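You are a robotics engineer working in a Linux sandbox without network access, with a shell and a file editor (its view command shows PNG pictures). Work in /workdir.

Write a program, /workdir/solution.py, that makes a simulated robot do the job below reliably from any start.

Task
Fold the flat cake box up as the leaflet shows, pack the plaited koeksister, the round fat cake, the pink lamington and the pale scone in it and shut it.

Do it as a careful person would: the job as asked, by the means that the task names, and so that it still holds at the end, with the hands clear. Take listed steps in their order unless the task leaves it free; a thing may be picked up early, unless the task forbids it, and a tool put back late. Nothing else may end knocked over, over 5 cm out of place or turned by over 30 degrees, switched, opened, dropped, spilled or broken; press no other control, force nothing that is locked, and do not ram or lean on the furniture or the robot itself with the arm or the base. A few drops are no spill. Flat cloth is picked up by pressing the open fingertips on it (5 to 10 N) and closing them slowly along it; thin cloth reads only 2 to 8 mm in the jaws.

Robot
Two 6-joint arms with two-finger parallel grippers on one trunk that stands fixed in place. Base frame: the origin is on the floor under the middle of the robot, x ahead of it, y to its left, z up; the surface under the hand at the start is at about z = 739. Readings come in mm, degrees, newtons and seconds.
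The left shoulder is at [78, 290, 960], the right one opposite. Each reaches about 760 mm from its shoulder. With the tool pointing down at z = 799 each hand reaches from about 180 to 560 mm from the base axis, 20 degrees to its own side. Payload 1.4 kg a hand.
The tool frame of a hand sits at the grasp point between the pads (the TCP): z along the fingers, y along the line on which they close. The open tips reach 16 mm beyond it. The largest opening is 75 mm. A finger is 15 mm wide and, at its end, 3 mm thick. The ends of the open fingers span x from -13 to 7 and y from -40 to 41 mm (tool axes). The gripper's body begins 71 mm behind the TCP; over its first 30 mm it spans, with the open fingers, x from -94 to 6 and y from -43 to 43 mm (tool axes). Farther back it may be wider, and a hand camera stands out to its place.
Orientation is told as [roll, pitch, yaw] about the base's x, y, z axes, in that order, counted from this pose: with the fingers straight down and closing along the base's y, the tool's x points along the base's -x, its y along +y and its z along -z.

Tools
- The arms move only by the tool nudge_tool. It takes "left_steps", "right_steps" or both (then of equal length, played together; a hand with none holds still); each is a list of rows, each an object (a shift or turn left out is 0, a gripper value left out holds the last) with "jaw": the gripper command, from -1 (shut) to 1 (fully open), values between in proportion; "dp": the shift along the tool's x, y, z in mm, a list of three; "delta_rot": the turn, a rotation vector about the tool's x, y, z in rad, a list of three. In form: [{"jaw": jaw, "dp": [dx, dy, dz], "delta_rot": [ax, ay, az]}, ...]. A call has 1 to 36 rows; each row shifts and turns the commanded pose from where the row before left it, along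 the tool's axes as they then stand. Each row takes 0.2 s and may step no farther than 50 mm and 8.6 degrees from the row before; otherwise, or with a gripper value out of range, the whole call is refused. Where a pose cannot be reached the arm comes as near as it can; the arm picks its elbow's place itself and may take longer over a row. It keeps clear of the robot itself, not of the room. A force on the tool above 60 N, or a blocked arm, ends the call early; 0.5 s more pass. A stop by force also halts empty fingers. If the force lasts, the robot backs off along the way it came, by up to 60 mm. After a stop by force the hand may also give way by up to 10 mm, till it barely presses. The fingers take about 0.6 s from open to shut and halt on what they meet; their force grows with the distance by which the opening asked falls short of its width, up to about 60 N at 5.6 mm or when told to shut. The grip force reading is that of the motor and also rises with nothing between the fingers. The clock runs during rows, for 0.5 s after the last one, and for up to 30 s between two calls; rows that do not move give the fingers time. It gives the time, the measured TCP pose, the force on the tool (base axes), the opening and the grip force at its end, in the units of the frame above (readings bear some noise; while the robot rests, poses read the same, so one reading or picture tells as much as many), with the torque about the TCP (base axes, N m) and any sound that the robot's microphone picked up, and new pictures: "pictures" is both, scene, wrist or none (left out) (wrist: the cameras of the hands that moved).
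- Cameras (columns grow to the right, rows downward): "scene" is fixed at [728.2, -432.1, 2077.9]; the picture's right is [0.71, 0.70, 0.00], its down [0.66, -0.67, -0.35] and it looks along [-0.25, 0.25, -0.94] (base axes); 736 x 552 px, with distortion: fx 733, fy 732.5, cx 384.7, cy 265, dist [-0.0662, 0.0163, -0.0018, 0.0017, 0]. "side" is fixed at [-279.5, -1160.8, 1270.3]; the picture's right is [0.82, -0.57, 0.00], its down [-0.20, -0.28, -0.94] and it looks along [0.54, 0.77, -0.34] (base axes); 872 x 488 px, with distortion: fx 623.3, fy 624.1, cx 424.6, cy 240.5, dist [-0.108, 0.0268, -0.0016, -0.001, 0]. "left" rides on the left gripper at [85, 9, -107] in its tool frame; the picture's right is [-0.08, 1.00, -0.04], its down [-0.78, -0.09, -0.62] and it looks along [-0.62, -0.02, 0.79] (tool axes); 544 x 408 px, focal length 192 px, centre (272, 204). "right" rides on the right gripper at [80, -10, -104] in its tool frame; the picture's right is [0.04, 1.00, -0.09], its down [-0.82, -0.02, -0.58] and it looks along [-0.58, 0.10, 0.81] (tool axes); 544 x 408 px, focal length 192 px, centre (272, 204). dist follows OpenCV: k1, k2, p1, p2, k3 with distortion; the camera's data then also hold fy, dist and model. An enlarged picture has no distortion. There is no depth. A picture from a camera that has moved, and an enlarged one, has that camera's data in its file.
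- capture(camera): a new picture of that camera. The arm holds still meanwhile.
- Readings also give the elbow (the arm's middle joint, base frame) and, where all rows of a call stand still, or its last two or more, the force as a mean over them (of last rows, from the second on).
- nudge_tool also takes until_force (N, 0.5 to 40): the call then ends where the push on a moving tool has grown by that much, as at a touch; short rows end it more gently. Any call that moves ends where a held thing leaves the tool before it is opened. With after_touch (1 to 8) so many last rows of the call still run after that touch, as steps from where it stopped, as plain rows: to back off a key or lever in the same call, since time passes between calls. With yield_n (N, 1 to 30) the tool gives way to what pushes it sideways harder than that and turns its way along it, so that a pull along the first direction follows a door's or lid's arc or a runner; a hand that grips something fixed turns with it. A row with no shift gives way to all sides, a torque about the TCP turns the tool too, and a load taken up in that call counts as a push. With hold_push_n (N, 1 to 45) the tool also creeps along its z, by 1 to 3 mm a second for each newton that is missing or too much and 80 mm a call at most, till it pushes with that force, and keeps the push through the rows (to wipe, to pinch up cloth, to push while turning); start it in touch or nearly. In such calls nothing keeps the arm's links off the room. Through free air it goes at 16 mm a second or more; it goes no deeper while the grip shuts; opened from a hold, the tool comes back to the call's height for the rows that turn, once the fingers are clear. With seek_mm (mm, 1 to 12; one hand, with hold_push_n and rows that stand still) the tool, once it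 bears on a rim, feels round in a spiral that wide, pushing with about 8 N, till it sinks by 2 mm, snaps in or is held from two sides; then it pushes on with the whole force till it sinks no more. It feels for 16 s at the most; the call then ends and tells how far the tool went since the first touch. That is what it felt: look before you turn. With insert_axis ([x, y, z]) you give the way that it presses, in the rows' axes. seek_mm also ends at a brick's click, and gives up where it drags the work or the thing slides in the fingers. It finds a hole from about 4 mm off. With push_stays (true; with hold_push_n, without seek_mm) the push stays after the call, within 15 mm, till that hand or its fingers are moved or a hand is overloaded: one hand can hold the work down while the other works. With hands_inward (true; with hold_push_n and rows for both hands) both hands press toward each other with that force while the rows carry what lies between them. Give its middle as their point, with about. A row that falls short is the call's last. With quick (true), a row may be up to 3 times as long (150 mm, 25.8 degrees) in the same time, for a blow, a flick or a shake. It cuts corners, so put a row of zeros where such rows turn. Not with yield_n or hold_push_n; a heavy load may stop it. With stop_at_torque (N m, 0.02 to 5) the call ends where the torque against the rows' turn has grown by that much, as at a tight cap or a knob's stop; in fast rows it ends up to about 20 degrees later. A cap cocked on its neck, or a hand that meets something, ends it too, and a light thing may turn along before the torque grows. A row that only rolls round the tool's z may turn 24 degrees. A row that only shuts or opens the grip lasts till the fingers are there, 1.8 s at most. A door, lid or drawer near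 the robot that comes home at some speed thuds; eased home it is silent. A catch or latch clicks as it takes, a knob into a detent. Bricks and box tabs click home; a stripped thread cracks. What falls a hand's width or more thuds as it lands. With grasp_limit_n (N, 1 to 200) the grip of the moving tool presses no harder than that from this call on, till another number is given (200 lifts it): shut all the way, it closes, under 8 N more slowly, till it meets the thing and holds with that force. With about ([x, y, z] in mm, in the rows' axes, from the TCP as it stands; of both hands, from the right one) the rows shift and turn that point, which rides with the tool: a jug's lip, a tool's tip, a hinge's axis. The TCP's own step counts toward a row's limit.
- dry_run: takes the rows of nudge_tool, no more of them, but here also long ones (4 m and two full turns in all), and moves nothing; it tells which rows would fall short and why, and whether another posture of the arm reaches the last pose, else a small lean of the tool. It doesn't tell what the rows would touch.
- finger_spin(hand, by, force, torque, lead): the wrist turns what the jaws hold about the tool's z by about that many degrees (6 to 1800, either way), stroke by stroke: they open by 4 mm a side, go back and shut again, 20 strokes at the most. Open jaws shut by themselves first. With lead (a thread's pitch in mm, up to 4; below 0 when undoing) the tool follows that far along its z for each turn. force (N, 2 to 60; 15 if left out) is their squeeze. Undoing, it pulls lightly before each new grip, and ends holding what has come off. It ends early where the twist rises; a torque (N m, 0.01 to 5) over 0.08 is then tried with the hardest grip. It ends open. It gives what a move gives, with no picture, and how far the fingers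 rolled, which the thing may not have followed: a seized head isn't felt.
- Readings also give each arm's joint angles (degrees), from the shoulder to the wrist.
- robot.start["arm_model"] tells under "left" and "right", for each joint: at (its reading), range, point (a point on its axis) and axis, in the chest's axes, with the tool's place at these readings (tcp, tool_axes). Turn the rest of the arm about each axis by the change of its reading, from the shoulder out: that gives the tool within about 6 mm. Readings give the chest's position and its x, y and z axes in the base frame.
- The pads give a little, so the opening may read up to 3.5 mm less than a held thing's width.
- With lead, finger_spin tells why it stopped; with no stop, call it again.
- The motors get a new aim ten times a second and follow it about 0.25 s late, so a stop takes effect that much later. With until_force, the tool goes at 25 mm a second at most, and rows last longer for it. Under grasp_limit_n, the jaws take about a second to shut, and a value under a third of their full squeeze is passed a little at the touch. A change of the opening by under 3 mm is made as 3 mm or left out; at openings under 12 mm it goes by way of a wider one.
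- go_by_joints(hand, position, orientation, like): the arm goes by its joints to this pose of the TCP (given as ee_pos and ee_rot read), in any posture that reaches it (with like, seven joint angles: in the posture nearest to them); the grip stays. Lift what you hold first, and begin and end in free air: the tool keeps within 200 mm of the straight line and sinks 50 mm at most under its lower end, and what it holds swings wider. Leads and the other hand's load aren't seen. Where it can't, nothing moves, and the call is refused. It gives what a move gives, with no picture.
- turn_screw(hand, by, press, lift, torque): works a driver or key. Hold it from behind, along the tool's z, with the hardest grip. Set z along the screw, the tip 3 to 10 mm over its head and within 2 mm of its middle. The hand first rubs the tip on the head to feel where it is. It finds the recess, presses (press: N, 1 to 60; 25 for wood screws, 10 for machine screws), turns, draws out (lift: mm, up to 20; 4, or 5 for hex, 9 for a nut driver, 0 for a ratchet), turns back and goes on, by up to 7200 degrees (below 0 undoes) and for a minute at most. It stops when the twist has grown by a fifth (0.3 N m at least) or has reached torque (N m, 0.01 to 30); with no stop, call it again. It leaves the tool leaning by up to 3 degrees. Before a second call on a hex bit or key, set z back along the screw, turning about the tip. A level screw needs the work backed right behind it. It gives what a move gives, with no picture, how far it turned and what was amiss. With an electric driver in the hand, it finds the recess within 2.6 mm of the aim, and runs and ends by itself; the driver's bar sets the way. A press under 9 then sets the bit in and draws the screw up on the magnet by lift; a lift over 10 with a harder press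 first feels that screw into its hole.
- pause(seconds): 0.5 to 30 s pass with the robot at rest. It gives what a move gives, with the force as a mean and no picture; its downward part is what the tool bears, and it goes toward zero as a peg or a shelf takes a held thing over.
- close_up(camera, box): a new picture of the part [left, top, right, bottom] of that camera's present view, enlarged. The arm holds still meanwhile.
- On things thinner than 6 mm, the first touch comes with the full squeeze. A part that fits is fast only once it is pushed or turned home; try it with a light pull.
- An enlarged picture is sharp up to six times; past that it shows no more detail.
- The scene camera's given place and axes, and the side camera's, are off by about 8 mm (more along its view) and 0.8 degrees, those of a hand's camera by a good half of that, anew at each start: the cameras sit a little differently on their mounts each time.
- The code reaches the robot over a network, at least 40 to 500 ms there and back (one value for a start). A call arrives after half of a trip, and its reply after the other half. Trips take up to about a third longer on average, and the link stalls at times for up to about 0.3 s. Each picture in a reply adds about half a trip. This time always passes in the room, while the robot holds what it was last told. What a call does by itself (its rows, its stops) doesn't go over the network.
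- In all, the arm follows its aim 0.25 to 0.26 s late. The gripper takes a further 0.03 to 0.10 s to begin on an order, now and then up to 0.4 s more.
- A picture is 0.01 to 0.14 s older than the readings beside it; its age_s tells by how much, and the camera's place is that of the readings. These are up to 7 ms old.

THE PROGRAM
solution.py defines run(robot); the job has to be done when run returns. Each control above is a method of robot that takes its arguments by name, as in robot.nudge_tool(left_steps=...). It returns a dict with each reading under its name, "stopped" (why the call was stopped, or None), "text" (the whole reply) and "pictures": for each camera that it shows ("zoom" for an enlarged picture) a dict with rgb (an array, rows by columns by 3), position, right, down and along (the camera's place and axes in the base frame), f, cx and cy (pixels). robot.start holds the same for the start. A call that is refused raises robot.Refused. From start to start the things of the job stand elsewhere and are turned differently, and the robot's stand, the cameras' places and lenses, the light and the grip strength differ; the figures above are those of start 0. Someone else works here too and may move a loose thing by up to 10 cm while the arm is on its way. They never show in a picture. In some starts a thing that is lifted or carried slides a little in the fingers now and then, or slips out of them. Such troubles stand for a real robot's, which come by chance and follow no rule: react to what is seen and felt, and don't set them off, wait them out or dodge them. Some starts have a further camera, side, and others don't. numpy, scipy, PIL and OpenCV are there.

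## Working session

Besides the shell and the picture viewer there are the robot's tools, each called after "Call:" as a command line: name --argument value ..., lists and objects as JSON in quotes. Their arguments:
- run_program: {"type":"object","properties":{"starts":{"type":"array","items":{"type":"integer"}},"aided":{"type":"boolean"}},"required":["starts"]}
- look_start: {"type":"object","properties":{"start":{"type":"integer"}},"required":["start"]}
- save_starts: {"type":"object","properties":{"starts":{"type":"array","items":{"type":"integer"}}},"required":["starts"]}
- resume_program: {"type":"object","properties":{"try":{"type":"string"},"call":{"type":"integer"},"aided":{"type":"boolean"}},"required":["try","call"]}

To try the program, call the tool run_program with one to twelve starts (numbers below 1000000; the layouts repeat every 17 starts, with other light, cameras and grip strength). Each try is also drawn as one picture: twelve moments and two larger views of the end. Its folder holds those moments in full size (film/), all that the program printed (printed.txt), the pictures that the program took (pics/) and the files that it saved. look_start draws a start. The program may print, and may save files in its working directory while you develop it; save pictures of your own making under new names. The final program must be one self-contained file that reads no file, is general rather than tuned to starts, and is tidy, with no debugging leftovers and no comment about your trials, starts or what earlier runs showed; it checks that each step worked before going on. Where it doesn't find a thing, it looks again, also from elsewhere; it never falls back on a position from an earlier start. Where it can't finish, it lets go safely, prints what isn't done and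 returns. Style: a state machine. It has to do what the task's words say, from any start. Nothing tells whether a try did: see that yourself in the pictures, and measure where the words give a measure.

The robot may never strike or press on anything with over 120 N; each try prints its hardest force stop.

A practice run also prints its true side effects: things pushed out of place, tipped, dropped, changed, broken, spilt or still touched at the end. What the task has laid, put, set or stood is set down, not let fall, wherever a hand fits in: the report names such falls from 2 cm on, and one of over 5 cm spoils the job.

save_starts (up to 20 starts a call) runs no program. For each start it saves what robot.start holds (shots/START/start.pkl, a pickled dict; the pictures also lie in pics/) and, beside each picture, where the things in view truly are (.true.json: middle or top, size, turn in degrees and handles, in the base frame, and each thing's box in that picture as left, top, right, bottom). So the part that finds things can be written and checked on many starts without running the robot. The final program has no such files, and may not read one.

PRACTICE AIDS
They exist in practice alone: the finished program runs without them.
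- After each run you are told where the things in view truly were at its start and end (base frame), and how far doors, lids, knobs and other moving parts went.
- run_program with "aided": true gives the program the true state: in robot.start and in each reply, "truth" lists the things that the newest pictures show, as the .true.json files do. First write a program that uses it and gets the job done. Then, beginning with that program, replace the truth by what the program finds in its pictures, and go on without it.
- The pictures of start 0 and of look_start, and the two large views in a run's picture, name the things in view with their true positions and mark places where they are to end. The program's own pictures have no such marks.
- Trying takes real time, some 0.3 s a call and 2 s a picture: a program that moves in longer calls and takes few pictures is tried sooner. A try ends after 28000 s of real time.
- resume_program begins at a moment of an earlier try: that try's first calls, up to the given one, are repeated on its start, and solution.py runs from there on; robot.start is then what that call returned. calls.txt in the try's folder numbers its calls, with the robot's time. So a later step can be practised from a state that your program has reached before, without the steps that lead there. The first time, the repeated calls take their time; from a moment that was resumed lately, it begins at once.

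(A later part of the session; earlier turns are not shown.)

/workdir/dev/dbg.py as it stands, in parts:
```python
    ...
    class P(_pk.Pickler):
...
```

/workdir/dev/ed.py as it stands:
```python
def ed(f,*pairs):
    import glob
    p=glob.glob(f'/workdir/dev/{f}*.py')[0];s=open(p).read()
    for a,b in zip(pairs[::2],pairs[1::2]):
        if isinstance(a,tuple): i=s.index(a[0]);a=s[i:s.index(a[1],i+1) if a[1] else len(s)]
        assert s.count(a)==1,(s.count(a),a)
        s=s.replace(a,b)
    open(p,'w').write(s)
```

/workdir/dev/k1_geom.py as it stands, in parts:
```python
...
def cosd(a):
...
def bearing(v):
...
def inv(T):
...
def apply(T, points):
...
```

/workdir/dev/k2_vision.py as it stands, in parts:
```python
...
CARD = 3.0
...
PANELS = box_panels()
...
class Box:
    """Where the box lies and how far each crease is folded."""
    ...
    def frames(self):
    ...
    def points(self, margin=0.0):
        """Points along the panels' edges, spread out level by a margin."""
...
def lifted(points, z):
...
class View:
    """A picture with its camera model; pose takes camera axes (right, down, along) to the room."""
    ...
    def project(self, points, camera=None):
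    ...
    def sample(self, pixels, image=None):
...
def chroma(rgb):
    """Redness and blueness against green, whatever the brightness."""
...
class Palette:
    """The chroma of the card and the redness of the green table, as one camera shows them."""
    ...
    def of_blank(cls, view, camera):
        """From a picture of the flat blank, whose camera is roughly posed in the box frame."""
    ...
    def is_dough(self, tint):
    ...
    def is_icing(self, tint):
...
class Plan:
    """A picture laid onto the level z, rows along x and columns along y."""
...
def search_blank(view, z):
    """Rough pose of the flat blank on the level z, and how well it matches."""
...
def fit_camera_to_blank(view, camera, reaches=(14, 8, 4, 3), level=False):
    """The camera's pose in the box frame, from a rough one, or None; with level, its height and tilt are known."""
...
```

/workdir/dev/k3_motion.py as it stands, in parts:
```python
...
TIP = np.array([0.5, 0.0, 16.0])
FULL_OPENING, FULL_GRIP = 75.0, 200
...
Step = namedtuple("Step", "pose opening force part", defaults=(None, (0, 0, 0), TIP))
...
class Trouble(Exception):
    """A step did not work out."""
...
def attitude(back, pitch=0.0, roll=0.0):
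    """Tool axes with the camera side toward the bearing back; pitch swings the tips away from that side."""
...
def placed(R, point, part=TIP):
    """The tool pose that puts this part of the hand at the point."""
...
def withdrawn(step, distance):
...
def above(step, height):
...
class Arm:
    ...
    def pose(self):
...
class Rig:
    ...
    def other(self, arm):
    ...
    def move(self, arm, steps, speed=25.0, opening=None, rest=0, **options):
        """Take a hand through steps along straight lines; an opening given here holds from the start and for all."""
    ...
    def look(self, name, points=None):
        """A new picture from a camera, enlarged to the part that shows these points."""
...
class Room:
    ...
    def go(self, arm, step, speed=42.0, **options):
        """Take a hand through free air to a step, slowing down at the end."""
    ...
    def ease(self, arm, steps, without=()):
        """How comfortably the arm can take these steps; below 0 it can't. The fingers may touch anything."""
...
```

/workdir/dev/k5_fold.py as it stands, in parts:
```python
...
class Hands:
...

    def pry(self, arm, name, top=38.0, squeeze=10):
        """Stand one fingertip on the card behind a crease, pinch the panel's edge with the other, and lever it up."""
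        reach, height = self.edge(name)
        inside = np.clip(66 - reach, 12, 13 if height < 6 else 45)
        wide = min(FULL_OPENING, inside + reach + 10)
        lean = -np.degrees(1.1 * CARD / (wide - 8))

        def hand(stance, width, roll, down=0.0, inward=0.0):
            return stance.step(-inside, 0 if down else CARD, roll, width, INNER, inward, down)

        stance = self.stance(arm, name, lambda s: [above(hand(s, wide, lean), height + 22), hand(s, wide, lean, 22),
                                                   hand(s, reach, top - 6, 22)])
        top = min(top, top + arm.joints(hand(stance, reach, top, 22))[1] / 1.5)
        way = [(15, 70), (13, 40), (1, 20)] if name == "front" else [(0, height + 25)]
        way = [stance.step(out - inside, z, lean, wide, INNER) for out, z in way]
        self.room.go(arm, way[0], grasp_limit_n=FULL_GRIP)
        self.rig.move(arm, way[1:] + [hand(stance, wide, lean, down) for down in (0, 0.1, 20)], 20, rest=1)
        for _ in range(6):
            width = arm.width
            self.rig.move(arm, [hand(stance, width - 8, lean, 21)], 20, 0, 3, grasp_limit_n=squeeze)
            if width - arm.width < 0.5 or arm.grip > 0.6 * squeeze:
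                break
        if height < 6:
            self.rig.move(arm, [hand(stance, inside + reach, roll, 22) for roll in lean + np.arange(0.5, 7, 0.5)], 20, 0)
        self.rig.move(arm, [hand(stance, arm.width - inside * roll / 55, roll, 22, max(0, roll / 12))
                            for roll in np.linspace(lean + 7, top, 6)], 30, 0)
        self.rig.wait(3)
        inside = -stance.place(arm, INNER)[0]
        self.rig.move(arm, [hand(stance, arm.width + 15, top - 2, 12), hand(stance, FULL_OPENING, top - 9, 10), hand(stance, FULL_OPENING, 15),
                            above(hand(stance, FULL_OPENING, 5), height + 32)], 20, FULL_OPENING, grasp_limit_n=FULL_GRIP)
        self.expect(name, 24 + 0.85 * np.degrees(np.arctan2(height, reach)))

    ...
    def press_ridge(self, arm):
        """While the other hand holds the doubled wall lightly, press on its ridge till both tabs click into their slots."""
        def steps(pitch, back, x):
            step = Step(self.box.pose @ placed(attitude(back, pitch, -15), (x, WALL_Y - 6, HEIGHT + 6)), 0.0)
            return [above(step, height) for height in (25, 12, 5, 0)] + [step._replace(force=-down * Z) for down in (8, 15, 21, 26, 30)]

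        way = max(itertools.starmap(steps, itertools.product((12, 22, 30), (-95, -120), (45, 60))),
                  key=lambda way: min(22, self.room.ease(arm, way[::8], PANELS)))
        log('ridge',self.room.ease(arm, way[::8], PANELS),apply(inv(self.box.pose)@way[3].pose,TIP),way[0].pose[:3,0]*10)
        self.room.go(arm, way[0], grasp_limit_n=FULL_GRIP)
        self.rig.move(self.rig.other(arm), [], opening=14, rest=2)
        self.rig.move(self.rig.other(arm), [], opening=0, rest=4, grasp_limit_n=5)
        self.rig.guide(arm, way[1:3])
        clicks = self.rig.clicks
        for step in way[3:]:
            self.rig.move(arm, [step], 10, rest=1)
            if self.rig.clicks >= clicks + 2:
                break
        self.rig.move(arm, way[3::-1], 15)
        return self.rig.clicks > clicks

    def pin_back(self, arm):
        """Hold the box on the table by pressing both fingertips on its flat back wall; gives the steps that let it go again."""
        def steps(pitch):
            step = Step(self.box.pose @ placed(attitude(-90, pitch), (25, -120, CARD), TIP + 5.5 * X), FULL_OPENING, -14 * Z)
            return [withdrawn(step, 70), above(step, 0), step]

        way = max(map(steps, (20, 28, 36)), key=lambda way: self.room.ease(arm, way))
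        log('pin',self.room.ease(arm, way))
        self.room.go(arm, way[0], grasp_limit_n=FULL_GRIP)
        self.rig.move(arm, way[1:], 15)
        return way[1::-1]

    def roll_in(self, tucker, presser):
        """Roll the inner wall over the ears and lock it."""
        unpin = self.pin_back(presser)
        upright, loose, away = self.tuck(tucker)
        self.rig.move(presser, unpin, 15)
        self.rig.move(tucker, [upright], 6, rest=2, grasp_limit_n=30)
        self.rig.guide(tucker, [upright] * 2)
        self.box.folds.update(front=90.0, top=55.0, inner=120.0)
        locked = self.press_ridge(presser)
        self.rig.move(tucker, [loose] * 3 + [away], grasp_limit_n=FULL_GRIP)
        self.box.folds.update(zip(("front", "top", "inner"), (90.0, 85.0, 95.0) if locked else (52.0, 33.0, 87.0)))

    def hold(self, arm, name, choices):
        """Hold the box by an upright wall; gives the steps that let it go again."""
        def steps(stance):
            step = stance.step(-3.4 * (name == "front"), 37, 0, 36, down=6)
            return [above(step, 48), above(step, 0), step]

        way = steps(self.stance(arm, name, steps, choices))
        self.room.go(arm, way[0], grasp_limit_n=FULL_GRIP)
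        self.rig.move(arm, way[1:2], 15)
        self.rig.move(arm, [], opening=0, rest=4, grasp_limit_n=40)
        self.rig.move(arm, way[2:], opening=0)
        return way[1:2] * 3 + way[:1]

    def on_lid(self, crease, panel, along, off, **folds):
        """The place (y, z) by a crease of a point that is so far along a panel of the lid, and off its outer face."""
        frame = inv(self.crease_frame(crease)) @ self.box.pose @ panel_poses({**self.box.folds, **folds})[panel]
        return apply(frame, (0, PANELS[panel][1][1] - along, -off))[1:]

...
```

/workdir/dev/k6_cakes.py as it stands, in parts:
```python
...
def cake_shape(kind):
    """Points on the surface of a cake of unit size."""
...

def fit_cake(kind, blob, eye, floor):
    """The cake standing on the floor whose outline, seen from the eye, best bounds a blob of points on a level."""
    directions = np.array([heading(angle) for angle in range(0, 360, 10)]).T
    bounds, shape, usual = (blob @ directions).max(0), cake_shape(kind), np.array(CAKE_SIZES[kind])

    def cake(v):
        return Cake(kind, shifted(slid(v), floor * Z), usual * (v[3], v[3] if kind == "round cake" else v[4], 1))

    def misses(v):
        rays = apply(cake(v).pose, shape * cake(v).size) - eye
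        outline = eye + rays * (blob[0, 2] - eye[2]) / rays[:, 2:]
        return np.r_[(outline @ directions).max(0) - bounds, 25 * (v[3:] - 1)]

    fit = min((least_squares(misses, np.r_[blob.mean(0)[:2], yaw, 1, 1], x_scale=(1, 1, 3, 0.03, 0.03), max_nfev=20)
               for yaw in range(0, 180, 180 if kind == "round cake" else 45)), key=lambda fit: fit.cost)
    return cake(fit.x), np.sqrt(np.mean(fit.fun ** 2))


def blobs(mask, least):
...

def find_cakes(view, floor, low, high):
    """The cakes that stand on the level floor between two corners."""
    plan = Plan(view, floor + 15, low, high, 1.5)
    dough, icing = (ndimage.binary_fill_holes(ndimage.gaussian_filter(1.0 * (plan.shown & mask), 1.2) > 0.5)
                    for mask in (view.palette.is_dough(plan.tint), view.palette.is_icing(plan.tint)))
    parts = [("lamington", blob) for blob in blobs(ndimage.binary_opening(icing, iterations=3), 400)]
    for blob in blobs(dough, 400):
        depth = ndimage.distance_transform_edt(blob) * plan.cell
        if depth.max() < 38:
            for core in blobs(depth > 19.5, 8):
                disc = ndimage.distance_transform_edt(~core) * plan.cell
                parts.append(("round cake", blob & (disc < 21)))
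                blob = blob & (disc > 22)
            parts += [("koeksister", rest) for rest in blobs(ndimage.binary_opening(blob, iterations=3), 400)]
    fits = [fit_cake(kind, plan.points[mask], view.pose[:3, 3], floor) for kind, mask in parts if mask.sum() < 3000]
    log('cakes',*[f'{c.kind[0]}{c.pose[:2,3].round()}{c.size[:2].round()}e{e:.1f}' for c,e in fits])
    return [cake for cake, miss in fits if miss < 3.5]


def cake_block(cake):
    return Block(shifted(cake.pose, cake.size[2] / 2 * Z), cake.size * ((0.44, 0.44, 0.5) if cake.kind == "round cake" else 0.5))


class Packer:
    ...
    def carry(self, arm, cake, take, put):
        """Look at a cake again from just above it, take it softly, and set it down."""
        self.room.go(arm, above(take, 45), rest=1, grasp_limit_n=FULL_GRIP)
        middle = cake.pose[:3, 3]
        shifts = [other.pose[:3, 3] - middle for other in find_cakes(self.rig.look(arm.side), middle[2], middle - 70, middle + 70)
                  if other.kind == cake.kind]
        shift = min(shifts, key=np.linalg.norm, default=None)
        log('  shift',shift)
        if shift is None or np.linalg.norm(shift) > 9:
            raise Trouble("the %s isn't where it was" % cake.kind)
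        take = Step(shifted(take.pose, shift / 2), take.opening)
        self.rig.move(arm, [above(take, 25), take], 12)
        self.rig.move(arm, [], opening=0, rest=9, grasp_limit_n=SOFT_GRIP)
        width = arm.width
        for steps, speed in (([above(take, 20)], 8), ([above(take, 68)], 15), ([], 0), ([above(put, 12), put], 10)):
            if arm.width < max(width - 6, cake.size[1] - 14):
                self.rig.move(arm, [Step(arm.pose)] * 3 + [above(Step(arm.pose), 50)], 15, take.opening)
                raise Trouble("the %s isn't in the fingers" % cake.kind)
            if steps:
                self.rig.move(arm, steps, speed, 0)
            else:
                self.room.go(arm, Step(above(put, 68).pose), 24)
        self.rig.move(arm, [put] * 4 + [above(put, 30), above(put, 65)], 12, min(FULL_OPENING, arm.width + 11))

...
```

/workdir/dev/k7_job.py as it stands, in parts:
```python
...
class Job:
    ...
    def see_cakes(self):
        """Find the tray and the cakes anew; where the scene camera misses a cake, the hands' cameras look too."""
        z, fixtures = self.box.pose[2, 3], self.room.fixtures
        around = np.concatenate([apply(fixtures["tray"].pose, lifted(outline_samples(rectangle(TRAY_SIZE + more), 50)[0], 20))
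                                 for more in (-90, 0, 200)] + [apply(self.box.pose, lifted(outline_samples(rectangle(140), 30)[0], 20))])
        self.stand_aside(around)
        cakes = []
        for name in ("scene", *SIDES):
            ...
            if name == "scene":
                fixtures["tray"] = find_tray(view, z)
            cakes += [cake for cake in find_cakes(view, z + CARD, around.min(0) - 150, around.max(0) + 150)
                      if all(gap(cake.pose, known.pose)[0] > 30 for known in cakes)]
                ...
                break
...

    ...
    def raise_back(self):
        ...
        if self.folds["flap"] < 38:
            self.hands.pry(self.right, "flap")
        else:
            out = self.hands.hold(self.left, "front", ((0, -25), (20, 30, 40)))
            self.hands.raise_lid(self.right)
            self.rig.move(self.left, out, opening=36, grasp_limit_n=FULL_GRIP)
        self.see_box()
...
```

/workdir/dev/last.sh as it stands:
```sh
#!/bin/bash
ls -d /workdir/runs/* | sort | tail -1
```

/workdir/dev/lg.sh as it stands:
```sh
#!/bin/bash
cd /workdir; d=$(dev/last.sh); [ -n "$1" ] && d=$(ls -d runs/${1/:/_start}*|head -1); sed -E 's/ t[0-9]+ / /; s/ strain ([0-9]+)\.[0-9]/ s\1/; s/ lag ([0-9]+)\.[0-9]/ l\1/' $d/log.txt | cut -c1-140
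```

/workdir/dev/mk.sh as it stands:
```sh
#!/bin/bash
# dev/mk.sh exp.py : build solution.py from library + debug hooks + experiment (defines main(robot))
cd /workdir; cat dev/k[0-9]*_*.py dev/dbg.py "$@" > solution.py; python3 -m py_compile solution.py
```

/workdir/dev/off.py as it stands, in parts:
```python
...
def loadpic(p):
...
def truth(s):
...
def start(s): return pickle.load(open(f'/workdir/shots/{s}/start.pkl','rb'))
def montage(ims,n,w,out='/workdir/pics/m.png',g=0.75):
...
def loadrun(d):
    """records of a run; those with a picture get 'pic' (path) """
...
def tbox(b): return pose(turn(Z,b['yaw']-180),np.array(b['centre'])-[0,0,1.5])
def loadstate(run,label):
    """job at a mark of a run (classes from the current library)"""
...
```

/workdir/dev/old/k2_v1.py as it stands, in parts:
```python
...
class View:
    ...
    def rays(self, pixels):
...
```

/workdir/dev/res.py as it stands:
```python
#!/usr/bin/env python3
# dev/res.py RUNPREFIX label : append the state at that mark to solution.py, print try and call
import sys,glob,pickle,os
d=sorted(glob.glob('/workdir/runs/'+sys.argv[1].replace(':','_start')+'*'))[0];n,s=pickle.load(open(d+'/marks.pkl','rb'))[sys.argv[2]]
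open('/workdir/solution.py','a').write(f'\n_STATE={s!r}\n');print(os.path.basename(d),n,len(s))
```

View /workdir/pics/m.png

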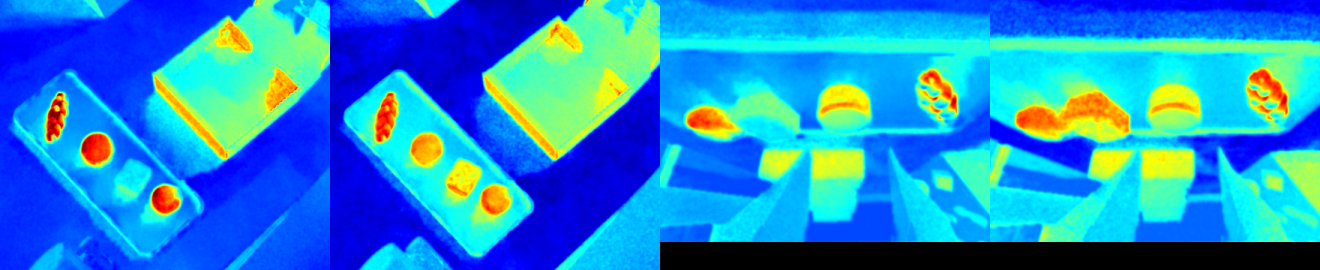

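```bash
cd /workdir; cat > /tmp/e.py <<'E'
exec(open('/workdir/dev/ed.py').read())
ed('k6',('def find_cakes','def cake_block'),'''def grown(seed, tint, free):
    """The patch round a seed that is nearer to its tint than to that of the ground beside it."""
    out = ndimage.distance_transform_edt(~seed)
    own, ground = (np.median(tint[part], 0) for part in (ndimage.binary_erosion(seed, iterations=2), (out > 4) & (out < 9)))
    patch = ndimage.binary_fill_holes(free & (out < 7) & ((tint - ground) @ (own - ground) > 0.55 * (own - ground) @ (own - ground)))
    return max(blobs(ndimage.binary_opening(patch, iterations=3), 0), key=np.sum, default=seed)


def find_cakes(view, box, low, high):
    """The cakes that stand between two corners of the table, in the box or outside it."""
    floor, eye = box.pose[2, 3] + CARD, view.pose[:3, 3]
    plan = Plan(view, floor + 15, low, high, 1.5)
    card = np.zeros(plan.shown.shape, np.uint8)
    for name, frame in list(box.frames().items())[1:]:
        corners = (cast(apply(frame, lifted(PANELS[name][3], 0)), eye, floor + 15) - plan.points[0, 0]) / plan.cell
        cv2.fillPoly(card, [corners[:, 1::-1].round().astype(np.int32)], 1)
    free = plan.shown & ~ndimage.binary_dilation(card, iterations=2)
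    dough, icing = (ndimage.binary_fill_holes(ndimage.gaussian_filter(1.0 * (free & mask), 1.2) > 0.5)
                    for mask in (view.palette.is_dough(plan.tint), view.palette.is_icing(plan.tint)))
    seeds = [(["lamington"], blob) for blob in blobs(ndimage.binary_opening(icing, iterations=6), 250)]
    for blob in blobs(dough, 250):
        for core in blobs(ndimage.distance_transform_edt(blob) * plan.cell > 19.5, 8):
            disc = ndimage.distance_transform_edt(~core) * plan.cell
            seeds.append((["round cake"], blob & (disc < 21)))
            blob = blob & (disc > 22)
        seeds += [(["koeksister", "round cake"], rest) for rest in blobs(ndimage.binary_opening(blob, iterations=3), 250)]
    seeds = [(kinds, seed) for kinds, seed in seeds if seed.sum() < 2500]
    nearest = np.argmin([ndimage.distance_transform_edt(~seed) for _, seed in seeds] or [card], 0)
    fits = []
    for k, (kinds, seed) in enumerate(seeds):
        patch = plan.points[grown(seed, plan.tint, free & (nearest == k))]
        fits.append(min((fit_cake(kind, patch, eye, floor) for kind in kinds), key=lambda fit: fit[1]))
    log('cakes',*[f'{c.kind[0]}{c.pose[:2,3].round().astype(int)}{c.size[:2].round().astype(int)}e{e:.1f}' for c,e in fits])
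    return [cake for cake, miss in fits if miss < 3]


def cake_shift(view, cake):
    """How far from its supposed place a cake shows, or None where it doesn't show close by."""
    tint = chroma(cv2.GaussianBlur(view.rgb, (0, 0), 1.0))
    redness = np.clip(0.5 + (tint[..., 0] - view.palette.card[0]) / 0.12, 0, 1).astype(np.float32)
    surface = apply(cake.pose, cake_shape(cake.kind) * cake.size)
    rim = surface[cv2.convexHull(view.project(surface).astype(np.float32), returnPoints=False).ravel()]
    rim = np.concatenate([np.linspace(a, b, int(np.linalg.norm(a - b) / 3) + 1, False) for a, b in zip(rim, np.roll(rim, 1, 0))])

    def contrast(shift):
        inner, outer = (view.project(rim.mean(0) + shift + np.multiply.outer(scales, rim - rim.mean(0)))
                        for scales in ((0.6, 0.8, 0.92), (1.08, 1.2)))
        return view.sample(inner, redness).mean() - view.sample(outer, redness).mean()

    best = max((np.array([x, y, 0.0]) for x, y in itertools.product(range(-16, 17, 2), repeat=2)), key=contrast)
    log('  shift',best,contrast(best)*10)
    return best if contrast(best) > 0.25 and np.linalg.norm(best) < 13 else None


''','''def fit_cake(kind''','''def cast(points, eye, z):
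    """Where points fall on the level z, as seen from the eye."""
    return eye + (points - eye) * (z - eye[2]) / (points - eye)[:, 2:]


def fit_cake(kind''','''        rays = apply(cake(v).pose, shape * cake(v).size) - eye
        outline = eye + rays * (blob[0, 2] - eye[2]) / rays[:, 2:]
''','''        outline = cast(apply(cake(v).pose, shape * cake(v).size), eye, blob[0, 2])
''','25 * (v[3:] - 1)]','50 * (v[3:] - 1)]',
('        middle = cake.pose[:3, 3]\n','            raise Trouble("the %s isn\'t where'),'''        shift = cake_shift(self.rig.look(arm.side), cake)
        if shift is None:
''')
ed('k7','find_cakes(view, z + CARD, around','find_cakes(view, self.box, around')
ed('k5',('        for step in way[3:]:','    def roll_in'),'''        for step in way[3:]:
            self.rig.move(arm, [step], 10, rest=1 - int(step.force[2] / 6))
            if self.rig.clicks >= clicks + 2:
                self.rig.move(self.rig.other(arm), [], opening=16, rest=12)
                break
        self.rig.move(arm, way[3::-1], 15)
        return self.rig.clicks > clicks

    def pin(self, arm, point, backs):
        """Hold the box on the table by pressing both fingertips on flat card; gives the steps that let it go again."""
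        def steps(back, pitch):
            step = Step(self.box.pose @ placed(attitude(back, pitch), (*point, CARD), TIP + 5.5 * X), FULL_OPENING, -14 * Z)
            return [withdrawn(step, 80), above(step, 0), step]

        way = max(itertools.starmap(steps, itertools.product(backs, (20, 28, 36))), key=lambda way: self.room.ease(arm, way))
        log('pin',self.room.ease(arm, way))
        self.room.go(arm, way[0], grasp_limit_n=FULL_GRIP)
        self.rig.move(arm, way[1:], 15)
        return way[1::-1]

''','(8, 15, 21, 26, 30)]','(8, 15, 21, 26, 30, 34, 38)]','self.pin_back(presser)','self.pin(presser, (25, -120), (-90,))',
('    def hold(self, arm','    def on_lid'),'')
ed('k7','''self.hands.hold(self.left, "front", ((0, -25), (20, 30, 40)))''','self.hands.pin(self.left, (-10, 20), (150, 180))','self.rig.move(self.left, out, opening=36, grasp_limit_n=FULL_GRIP)','self.rig.move(self.left, out, 15)')
E
python3 /tmp/e.py; cat > /tmp/a.py <<'E'
exec(open('/workdir/dev/off.py').read())
log=print
R=[r for r in loadrun('055:9') if 'pic' in r and 505<r['n']<=510]
j=loadstate('055:9','pack1');v=View(loadpic(R[0]['pic']),j.rig.cameras['scene'].palette);v.pose=j.rig.cameras['scene'].pose
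t=time.time();C=find_cakes(v,j.box,(100,-400),(800,400));print(time.time()-t,[round(bearing(c.pose[:,0])) for c in C],bearing(j.W[:,0]))
print([(apply(j.W,t['centre']).round(),t['yaw'],t.get('size')) for n,t in truth(9).items() if n in('round fat cake','pale scone','plaited koeksister','pink lamington')])
h=View(loadpic(R[1]['pic']),j.rig.cameras['left'].palette);h.pose=R[1]['arms']['left']['pose']@j.left.mount
for c in C: c.pose[2,3]+=2;cake_shift(h,c)
log=lambda *a:0
for s in range(15):
    T=truth(s);B=tbox(T['flat cake box']);v=View(start(s)['pictures']['scene']);c=inv(search_blank(v,B[2,3])[0])@v.pose
    c2=fit_camera_to_blank(v,c,(8,4,3),level=True);c=c if c2 is None else c2;v.palette=Palette.of_blank(v,c);v.pose=B@c
    C=find_cakes(v,Box(B),(200,-200),(850,480));o=[]
    for n in('round fat cake','pale scone','plaited koeksister','pink lamington'):
        c=min(C,key=lambda c:np.linalg.norm(c.pose[:3,3]-T[n]['centre']));o.append(f"{c.kind[0]} {np.linalg.norm((c.pose[:3,3]-T[n]['centre'])[:2]):.0f} {c.size[:2].round().astype(int)}"+(f" {(bearing(c.pose[:,0])-T[n]['yaw']+45)%90-45:.0f}" if c.kind[0]!='r' else ''))
    print(s,len(C),' | '.join(o))
E
python3 /tmp/a.py
```

```text
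cakes l[390  69][52 38]e2.3 r[331  57][46 46]e1.2 r[470  71][51 51]e0.9 k[558  76][84 28]e1.2
0.2438669204711914 [103, 2, 1, 125] 0.19067261179437153
[(array([559.,  76., 755.]), 124.0, [89.0, 31.0, 22.0]), (array([332.,  57., 757.]), -180.0, [49.0, 49.0, 27.0]), (array([394.,  66., 758.]), 104.0, [46.0, 40.0, 27.0]), (array([470.,  70., 757.]), 149.0, [53.0, 53.0, 26.0])]
  shift [2. 0. 0.] 7.6701536
  shift [6. 6. 0.] 6.855093
  shift [-2.  4.  0.] 7.5585628
  shift [-4.  6.  0.] 6.4550467
0 4 r 2 [53 53] | r 1 [47 47] | k 2 [88 30] 1 | l 2 [47 41] 1
1 4 r 3 [49 49] | r 3 [47 47] | k 4 [84 29] -1 | l 3 [49 40] 3
2 4 r 6 [47 47] | r 9 [45 45] | k 3 [82 28] -1 | l 6 [43 37] -1
3 4 r 2 [51 51] | r 2 [46 46] | k 3 [86 29] -1 | l 1 [45 40] 2
4 4 r 12 [49 49] | r 15 [45 45] | k 12 [79 27] 1 | l 12 [43 38] 2
5 4 r 5 [50 50] | r 6 [44 44] | k 5 [84 29] -2 | l 5 [45 38] 4
6 4 r 4 [46 46] | r 7 [47 47] | k 5 [85 29] -0 | l 5 [46 40] 1
7 4 r 1 [49 49] | r 5 [50 50] | k 1 [82 28] -1 | l 1 [46 39] -1
8 4 r 9 [47 47] | r 11 [47 47] | k 9 [79 28] 1 | l 10 [47 40] 0
9 4 r 6 [44 44] | r 5 [51 51] | k 4 [79 29] -3 | l 6 [47 38] -1
10 4 r 8 [45 45] | r 11 [46 46] | k 7 [86 28] 1 | l 8 [45 39] 3
11 4 r 1 [48 48] | r 4 [52 52] | k 1 [84 28] -1 | l 2 [42 36] 3
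12 4 r 2 [50 50] | r 5 [47 47] | k 3 [81 28] 1 | l 5 [46 39] 2
13 4 r 1 [51 51] | r 1 [45 45] | k 1 [75 26] 1 | l 2 [44 40] 3
14 4 r 13 [47 47] | r 18 [47 47] | k 16 [80 29] -0 | l 15 [44 38] 2
```

```bash
cd /workdir; cat > /tmp/e.py <<'E'
exec(open('/workdir/dev/ed.py').read())
ed('k5','def pry(self, arm, name, top=38.0, squeeze=10):','def pry(self, arm, name, most=None, top=38.0, squeeze=10):',
'''and lever it up."""''','''and lever it up, if
        need be to a given angle at most."""''',
'''        way = [(15, 70), (13, 40)''','''        shut = inside * cosd(top) + np.hypot(reach, height) * cosd(most - top) if most and height > 6 else 0
        way = [(15, 70), (13, 40)''',
'lean, 21)], 20, 0, 3,','lean, 21)], 20, shut, 3,','top, 6)], 30, 0)','top, 6)], 30, shut)')
ed('k7','self.hands.pry(self.right, "flap")','self.hands.pry(self.right, "flap", 100)')
E
python3 /tmp/e.py; cat > dev/ls.sh <<'E'
#!/bin/bash
# short log: fold changes only; ls.sh run [from-mark]
/workdir/dev/lg.sh $1 | awk -v m="$2" 'm==""||$2==m{f=1} f' | awk '/^#/{for(i=2;i<=NF;i++) if($i~/^(nS|fS|[nf][FB]E|F|T|I|nW|fW|Fl|B|L)-?[0-9]+$/||$i~/TILT/||$i~/STOP/||$i~/click/) printf "%s ",$i; else if($i~/^\|/) p=$i" "$(i+1); next} /^stance/{printf "[%s] ",($3~/^[a-z]/?$4:$3); next} /^==/{print p,$1,$2,$3;p="";next} {print}'
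E
chmod +x dev/ls.sh; dev/mk.sh dev/x5.py; python3 dev/res.py 055:9 raise_back2; python3 dev/fake.py 9; grep -v '^#' /tmp/fake/log.txt | head -4;  dev/mk.sh dev/x5.py; python3 dev/res.py 055:9 raise_back1; python3 dev/fake.py 9; dev/mk.sh dev/x5.py; python3 dev/res.py 051:9 fold_front1; python3 dev/fake.py 9; dev/mk.sh dev/x5.py; python3 dev/res.py 049:9 fold_front1
```

```text
055_start9 483 17156
gave up raise_back
pin 9.0
stance flap 8.7 [  -0.  -284.6    0. ] [ 9.4 -0.  -3.4]
== raise_back1 503 cpu 1.0
pin 9.0
055_start9 473 17132
gave up raise_back
051_start9 347 17124
gave up fold_front
049_start9 338 15468
```

Call:
resume_program --try "049_start9" --call 338 --aided true

```text
start 9: the program ran to its end; ended at 1191 s after 279 calls; force stops 0; side effects: cake koeksister broken; the hand isn't clear of cake fat; picture: runs/056_start9/film.png
truly, at the start (base frame, mm): flat cake box middle [323.0, -163.0, 738.0], turned 175.0 degrees; plaited koeksister middle [558.0, 93.0, 752.0], turned 124.0 degrees; flat cake box inside top [323.0, -165.0, 740.0], turned 175.0 degrees; round fat cake middle [331.0, 75.0, 754.0], turned -180.0 degrees; pink lamington middle [393.0, 84.0, 755.0], turned 104.0 degrees; pale scone middle [469.0, 88.0, 754.0], turned 149.0 degrees; flat cake box left side middle [434.0, -174.0, 738.0], turned to 0.0 degrees (shut 90.0, open 0.0); flat cake box front wall middle [333.0, -56.0, 738.0], turned to -0.0 degrees (shut 90.0, open 0.0); flat cake box back wall middle [313.0, -270.0, 738.0], turned to -0.0 degrees (shut 90.0, open 0.0); flat cake box left front ear middle [444.0, -67.0, 738.0], turned to -0.0 degrees (shut 90.0, open 0.0); flat cake box left back ear middle [424.0, -280.0, 738.0], turned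 to 0.0 degrees (shut 90.0, open 0.0); flat cake box wall top middle [336.0, -28.0, 738.0], turned to -0.0 degrees (shut 90.0, open 0.0); flat cake box right side middle [211.0, -153.0, 738.0], turned to 0.0 degrees (shut 90.0, open 0.0); flat cake box inner wall middle [338.0, 1.0, 738.0], turned to -0.0 degrees (shut 90.0, open 0.0); flat cake box right front ear middle [221.0, -46.0, 738.0], turned to -0.0 degrees (shut 90.0, open 0.0); flat cake box right back ear middle [201.0, -259.0, 738.0], turned to 0.0 degrees (shut 90.0, open 0.0)
truly, at the end (base frame, mm): flat cake box middle [393.0, -127.0, 738.0], turned 174.0 degrees; plaited koeksister middle [372.0, -100.0, 751.0], turned 174.0 degrees; flat cake box inside top [393.0, -129.0, 740.0], turned 174.0 degrees; round fat cake middle [426.0, -179.0, 753.0], turned 146.0 degrees; pink lamington middle [444.0, -107.0, 753.0], turned 174.0 degrees; pale scone middle [353.0, -161.0, 753.0], turned 179.0 degrees; flat cake box left back ear middle [442.0, -212.0, 763.0], turned to 89.0 degrees (shut 90.0, open 0.0); flat cake box left side middle [479.0, -136.0, 764.0], turned to 91.5 degrees (shut 90.0, open 0.0); flat cake box back wall middle [383.0, -231.0, 750.0], turned to 28.0 degrees (shut 90.0, open 0.0); flat cake box right back ear middle [327.0, -200.0, 764.0], turned to 88.2 degrees (shut 90.0, open 0.0); flat cake box inner wall middle [401.0, -53.0, 764.0], turned to 89.5 degrees (shut 90.0, open 0.0); flat cake box wall top middle [401.0, -49.0, 789.0], turned to 89.7 degrees (shut 90.0, open 0.0); flat cake box left front ear middle [457.0, -55.0, 763.0], turned to 89.6 degrees (shut 90.0, open 0.0); flat cake box front wall middle [402.0, -46.0, 764.0], turned to 89.4 degrees (shut 90.0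, open 0.0); flat cake box right side middle [307.0, -119.0, 764.0], turned to 89.4 degrees (shut 90.0, open 0.0); flat cake box right front ear middle [344.0, -44.0, 764.0], turned to 89.6 degrees (shut 90.0, open 0.0)
truly, parts that move: flat cake box left side turns from 90 (shut) to 0 (open) degrees: 0 at the start, 0 to 91.6 on the way, 91.5 at the end; flat cake box front wall turns from 90 (shut) to 0 (open) degrees: -0 at the start, -0 to 90.6 on the way, 89.4 at the end; flat cake box back wall turns from 90 (shut) to 0 (open) degrees: -0 at the start, -0.6 to 28 on the way, 28 at the end; flat cake box left front ear turns from 90 (shut) to 0 (open) degrees: -0 at the start, -0 to 90.1 on the way, 89.6 at the end; flat cake box left back ear turns from 90 (shut) to 0 (open) degrees: 0 at the start, 0 to 89.1 on the way, 89 at the end; flat cake box wall top turns from 90 (shut) to 0 (open) degrees: -0 at the start, -0 to 91.3 on the way, 89.7 at the end; flat cake box right side turns from 90 (shut) to 0 (open) degrees: 0 at the start, 0 to 89.4 on the way, 89.4 at the end; flat cake box inner wall turns from 90 (shut) to 0 (open) degrees: -0 at the start, -0 to 131.4 on the way, 89.5 at the end
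pack trouble: the koeksister isn't where it was
pack trouble: the round cake isn't to be seen
pack trouble: the round cake isn't to be seen
pack trouble: the left arm stopped: stopped in row 3 (left hand): the held thing left the tool; the commanded pose is now the measured one
gave up pack
```

```bash
cd /workdir; dev/ls.sh 056:9 fold_front1 | sed -n '1,/== raise_back /p'; dev/lg.sh 056:9 | awk '$2=="raise_back"{f=1} f' | grep -v '^tray' | cut -c1-125
```

```text
 == fold_front1 347
pin 20.3
[2.4] TILT1 F52 F63 F77 TILT1 F82 F84 F90 I88 T11 I111 T13 I131 nFE90 T32 I130 nS89 T34 T56 I123 TILT1 T57 ridge 26.6 [60.  75.5 57. ] [-2.3 -8.4 -4.8]
I122 T46 I125 T48 I124 T58 I120 T60 I119 T68 I112 T81 I99 click, click T91 I89 F89 T90 |395,-131 y-2 == fold_front2 386
 == fold_front 386
[14.0] fW8 fW11 |395,-131 y-3 == fold_wings1 397
[14.0] fW70 fW51 fW30 |390,-124 y-6 == fold_wings2 407
[14.0] fW95 fW132 fW76 |393,-124 y-5 == fold_wings3 417
[14.0] fW99 fW130 fW167 fW99 |395,-124 y-5 == fold_wings4 428
[2.8] nW8 nW50 nW25 |394,-124 y-5 == fold_wings5 439
[4.4] nW87 nW144 nW76 |393,-124 y-5 == fold_wings6 449
[14.0] nW100 nW132 nW164 nW168 nW99  == fold_wings7 460
 == fold_wings 460
[12.5] Fl8 Fl53 Fl26 |393,-126 y-6 == raise_back1 471
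[12.5] Fl97 Fl99 Fl54 |393,-129 y-6 == raise_back2 481
pin 9.7
[3.6] Fl67 Fl111 Fl66 B13 L10 Fl50 B40 L12 B68 Fl51 L11 B39 L2 Fl56 B28 L-0 |393,-127 y-6 == raise_back3 501
 == raise_back 501
== raise_back 501 cpu 6.0
#502 r[-107 -81 206] F[-5 -2 -3] w75
#503 l[-210 350 200] F[1 -1 0] w75
cakes l[390  69][51 38]e2.0 r[331  57][46 46]e1.3 r[ 334 -194][36 36]e3.3 r[470  71][51 51]e0.8 k[558  76][82 29]e1.4
plan round cake 20 12 57.2
#505 l[-84 195 54] F[0 1 1] w64 shift [-2.  4.  0.] 6.6286507
#507 l[-86 197 9] F[-1 1 3] w64
#508 l[-86 197 8] F[1 -1 1] w42 g3
#509 l[-86 197 29] F[2 -1 -4] w42 g3
#510 l[-85 196 78] F[-2 0 -2] w42 g3
#511 l[35 -36 76] F[-10 8 0] w42 g4
#512 l[35 -37 7] F[2 -1 2] w42 g3
#513 l[36 -34 71] F[-13 10 -2] w53
#514 r[-82 -283 203] F[-1 2 -3] w75
#515 l[-177 256 198] F[2 -2 0] w75
== pack1 518 cpu 7.9
#519 r[-107 -80 206] F[-4 -1 -3] w75
#520 l[-210 350 198] F[2 -1 2] w75
cakes l[391  69][52 38]e2.4 r[ 429 -182][47 47]e3.3 r[469  71][52 52]e1.1 k[558  76][83 29]e1.3
cakes l[392  68][51 39]e2.0 k[ 434 -174][36 21]e6.7 r[474  70][41 41]e3.6 k[541 101][31 21]e7.0
cakes l[392  73][43 36]e2.2 r[ 427 -181][44 44]e2.9 r[473  88][36 36]e6.7 k[552  88][65 25]e3.8
plan round cake 20 8 52.2
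#524 l[48 224 64] F[-11 2 0] w75 shift [-2.  2.  0.] 8.173304
#526 l[48 223 17] F[1 0 1] w75
#527 l[47 223 14] F[2 -1 1] w47 g4
#528 l[47 223 35] F[6 -2 -5] w47 g4
#529 l[46 224 82] F[-1 0 -3] w47 g4
#530 l[-36 -36 80] F[0 1 0] w47 g4
#531 l[-39 -37 12] F[0 1 0] w47 g3
#532 l[-38 -36 75] F[0 0 -2] w58
#533 r[-83 -283 205] F[4 -1 3] w75
#534 l[-175 255 197] F[5 -1 3] w75
== pack2 537 cpu 10.3
#538 r[-106 -82 206] F[-5 0 -3] w75
#539 l[-210 349 198] F[-1 1 2] w75
cakes l[391  70][52 38]e2.7 r[ 358 -169][58 58]e3.5 r[ 429 -182][46 46]e3.3 k[558  76][83 29]e1.2
cakes l[391  67][51 39]e2.0 k[ 424 -175][33 21]e6.8
cakes l[391  71][44 38]e1.2 r[ 357 -167][46 46]e2.7 k[ 429 -179][51 29]e3.8 k[562  70][50 24]e4.8
plan lamington 20 9 59.0
#543 l[-27 213 55] F[-1 1 0] w56 shift [ 2. -4.  0.] 8.1695
#545 l[-26 211 10] F[0 1 4] w56
#546 l[-26 211 9] F[-1 1 1] w34 g5
#547 l[-26 211 29] F[6 -2 -5] w34 g4
#548 l[-26 211 76] F[1 0 -2] w34 g5
#549 l[44 26 73] F[-10 13 -1] w34 g5
#550 l[45 25 7] F[1 -1 1] w34 g5
#551 l[47 27 70] F[10 -13 -1] w45
#552 r[-82 -283 205] F[2 -1 2] w75
#553 l[-143 332 199] F[1 -2 1] w75
== pack3 556 cpu 12.1
#557 r[-106 -82 205] F[-2 -2 -4] w75
#558 l[-210 406 271] F[0 -1 -1] w75
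cakes l[ 445 -126][47 39]e1.0 r[ 358 -170][57 57]e3.1 k[ 432 -189][65 30]e2.8 k[558  76][83 29]e1.3
cakes l[ 438 -135][ 4 24]e9.8 k[ 368 -166][32 22]e6.4 k[ 427 -179][62 30]e2.8 k[560  88][28 20]e7.3
cakes r[ 357 -168][48 48]e2.6 k[ 428 -181][53 30]e3.6 k[555  81][73 26]e2.9
plan koeksister 2 5 47.0
#562 l[41 -42 61] F[1 0 1] w51 shift [-8. 14.  0.] 3.5479965
TROUBLE the koeksister isn't where it was
== pack4 563 cpu 13.2
#564 r[-82 -284 204] F[1 -1 2] w75
#565 l[-178 256 197] F[-6 -2 -2] w75
#569 r[-106 -81 205] F[1 0 0] w75
#570 l[-210 348 198] F[-1 0 2] w75
cakes l[ 445 -126][47 38]e0.7 r[ 356 -168][58 58]e3.5 k[ 428 -182][53 29]e3.5 k[555  81][74 29]e1.6
cakes k[ 439 -181][ 6 20]e9.5 k[553  84][50 29]e4.0
cakes r[ 356 -168][49 49]e2.9 k[ 428 -180][52 30]e3.6 k[550  91][59 24]e4.4
plan koeksister 14 7 52.0
#574 l[137 242 54] F[-4 2 0] w47 shift [ 4. -8.  0.] 5.5821233
#576 l[136 239 10] F[-12 3 2] w47
#577 l[135 241 5] F[-11 4 1] w20 g7
#578 l[134 239 23] F[1 0 -2] w22 g7
#579 l[136 240 77] F[-13 4 -1] w21 g7
#580 l[-29 25 71] F[-8 10 -2] w21 g7
#581 l[-29 24 5] F[2 -1 2] w22 g7
#582 l[-30 26 70] F[-6 7 -2] w33
#583 r[-82 -282 205] F[3 0 1] w75
#584 l[-143 333 200] F[1 -1 1] w75
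== pack5 587 cpu 15.1
#588 r[-107 -80 205] F[-6 -2 -4] w75
#589 l[-209 407 273] F[0 -1 -1] w75
cakes l[ 445 -125][48 40]e0.9 r[ 358 -173][55 55]e2.4 k[ 429 -185][57 29]e3.2
cakes l[ 439 -138][ 7 27]e8.9 r[ 363 -165][27 27]e4.8 k[ 429 -179][57 26]e3.6
cakes k[ 365 -115][73 28]e1.8 r[ 357 -167][48 48]e2.6 r[ 427 -182][42 42]e3.2
TROUBLE the round cake isn't to be seen
== pack6 592 cpu 16.1
#593 r[-82 -283 205] F[0 1 -1] w75
#594 l[-143 332 198] F[0 1 2] w75
#598 r[-105 -81 205] F[-5 0 -3] w75
#599 l[-209 408 273] F[0 -2 0] w75
cakes l[ 445 -126][47 40]e0.8 r[ 358 -169][56 56]e3.0 r[ 381 -118][28 28]e4.4 k[ 430 -185][56 30]e3.3
cakes l[ 438 -136][ 6 25]e9.3 k[ 364 -168][40 25]e5.0 k[ 427 -174][54 24]e4.4
cakes l[ 431 -129][32 17]e6.5 k[ 347 -115][38 23]e5.7 r[ 357 -168][47 47]e2.6 k[ 428 -181][53 30]e3.6
TROUBLE the round cake isn't to be seen
== pack7 602 cpu 17.5
#603 r[-81 -284 205] F[1 2 3] w75
#604 l[-143 333 197] F[-4 1 -4] w75
#608 r[-107 -81 205] F[-3 0 -2] w75
#609 l[-209 407 273] F[1 -1 -2] w75
cakes l[ 445 -125][48 40]e0.7 r[ 357 -169][59 59]e3.2 r[ 364 -116][32 32]e4.5 k[ 431 -186][59 30]e3.2
cakes l[ 438 -136][ 6 25]e9.3 k[ 365 -166][40 25]e5.2 k[ 429 -180][61 29]e2.8
cakes k[ 357 -112][56 27]e3.6 r[ 357 -167][48 48]e2.7 k[ 429 -180][52 29]e3.7
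plan koeksister 2 7 35.2
#613 l[37 -34 58] F[-2 2 1] w49 shift [0. 2. 0.] 4.0918174
#615 l[39 -35 19] F[-10 8 2] w49
#616 l[40 -40 24] F[-3 3 3] w32 g3
#617 l[34 -33 29] F[-8 7 0] w18 STOP:stopped in row 3 (left hand): the held thing left the tool;
TROUBLE the left arm stopped: stopped in row 3 (left hand): the held thing left the tool; the commanded pose is now the measu
== pack8 617 cpu 19.0
== end 617 cpu 19.0
```

```bash
cd /workdir; cat > /tmp/a.py <<'E'
exec(open('/workdir/dev/off.py').read())
R=[r for r in loadrun('056:9') if 'pic' in r and r['n']==590]
j=loadstate('056:9','pack5');v=View(loadpic(R[0]['pic']),j.rig.cameras['scene'].palette);v.pose=j.rig.cameras['scene'].pose
m=j.box.pose[:3,3];P=Plan(v,m[2]+18,m-120,m+120,0.8);t=P.tint-v.palette.card
ims=[P.rgb*1.3]+[cv2.applyColorMap(np.clip(128+a*s,0,255).astype(np.uint8),cv2.COLORMAP_JET)[...,::-1] for a,s in((t[...,0]-t[...,1],128/1.0),(t[...,0],128/0.5))]
montage(ims,3,380,g=1)
E
python3 /tmp/a.py
```

```text
(no output)
```

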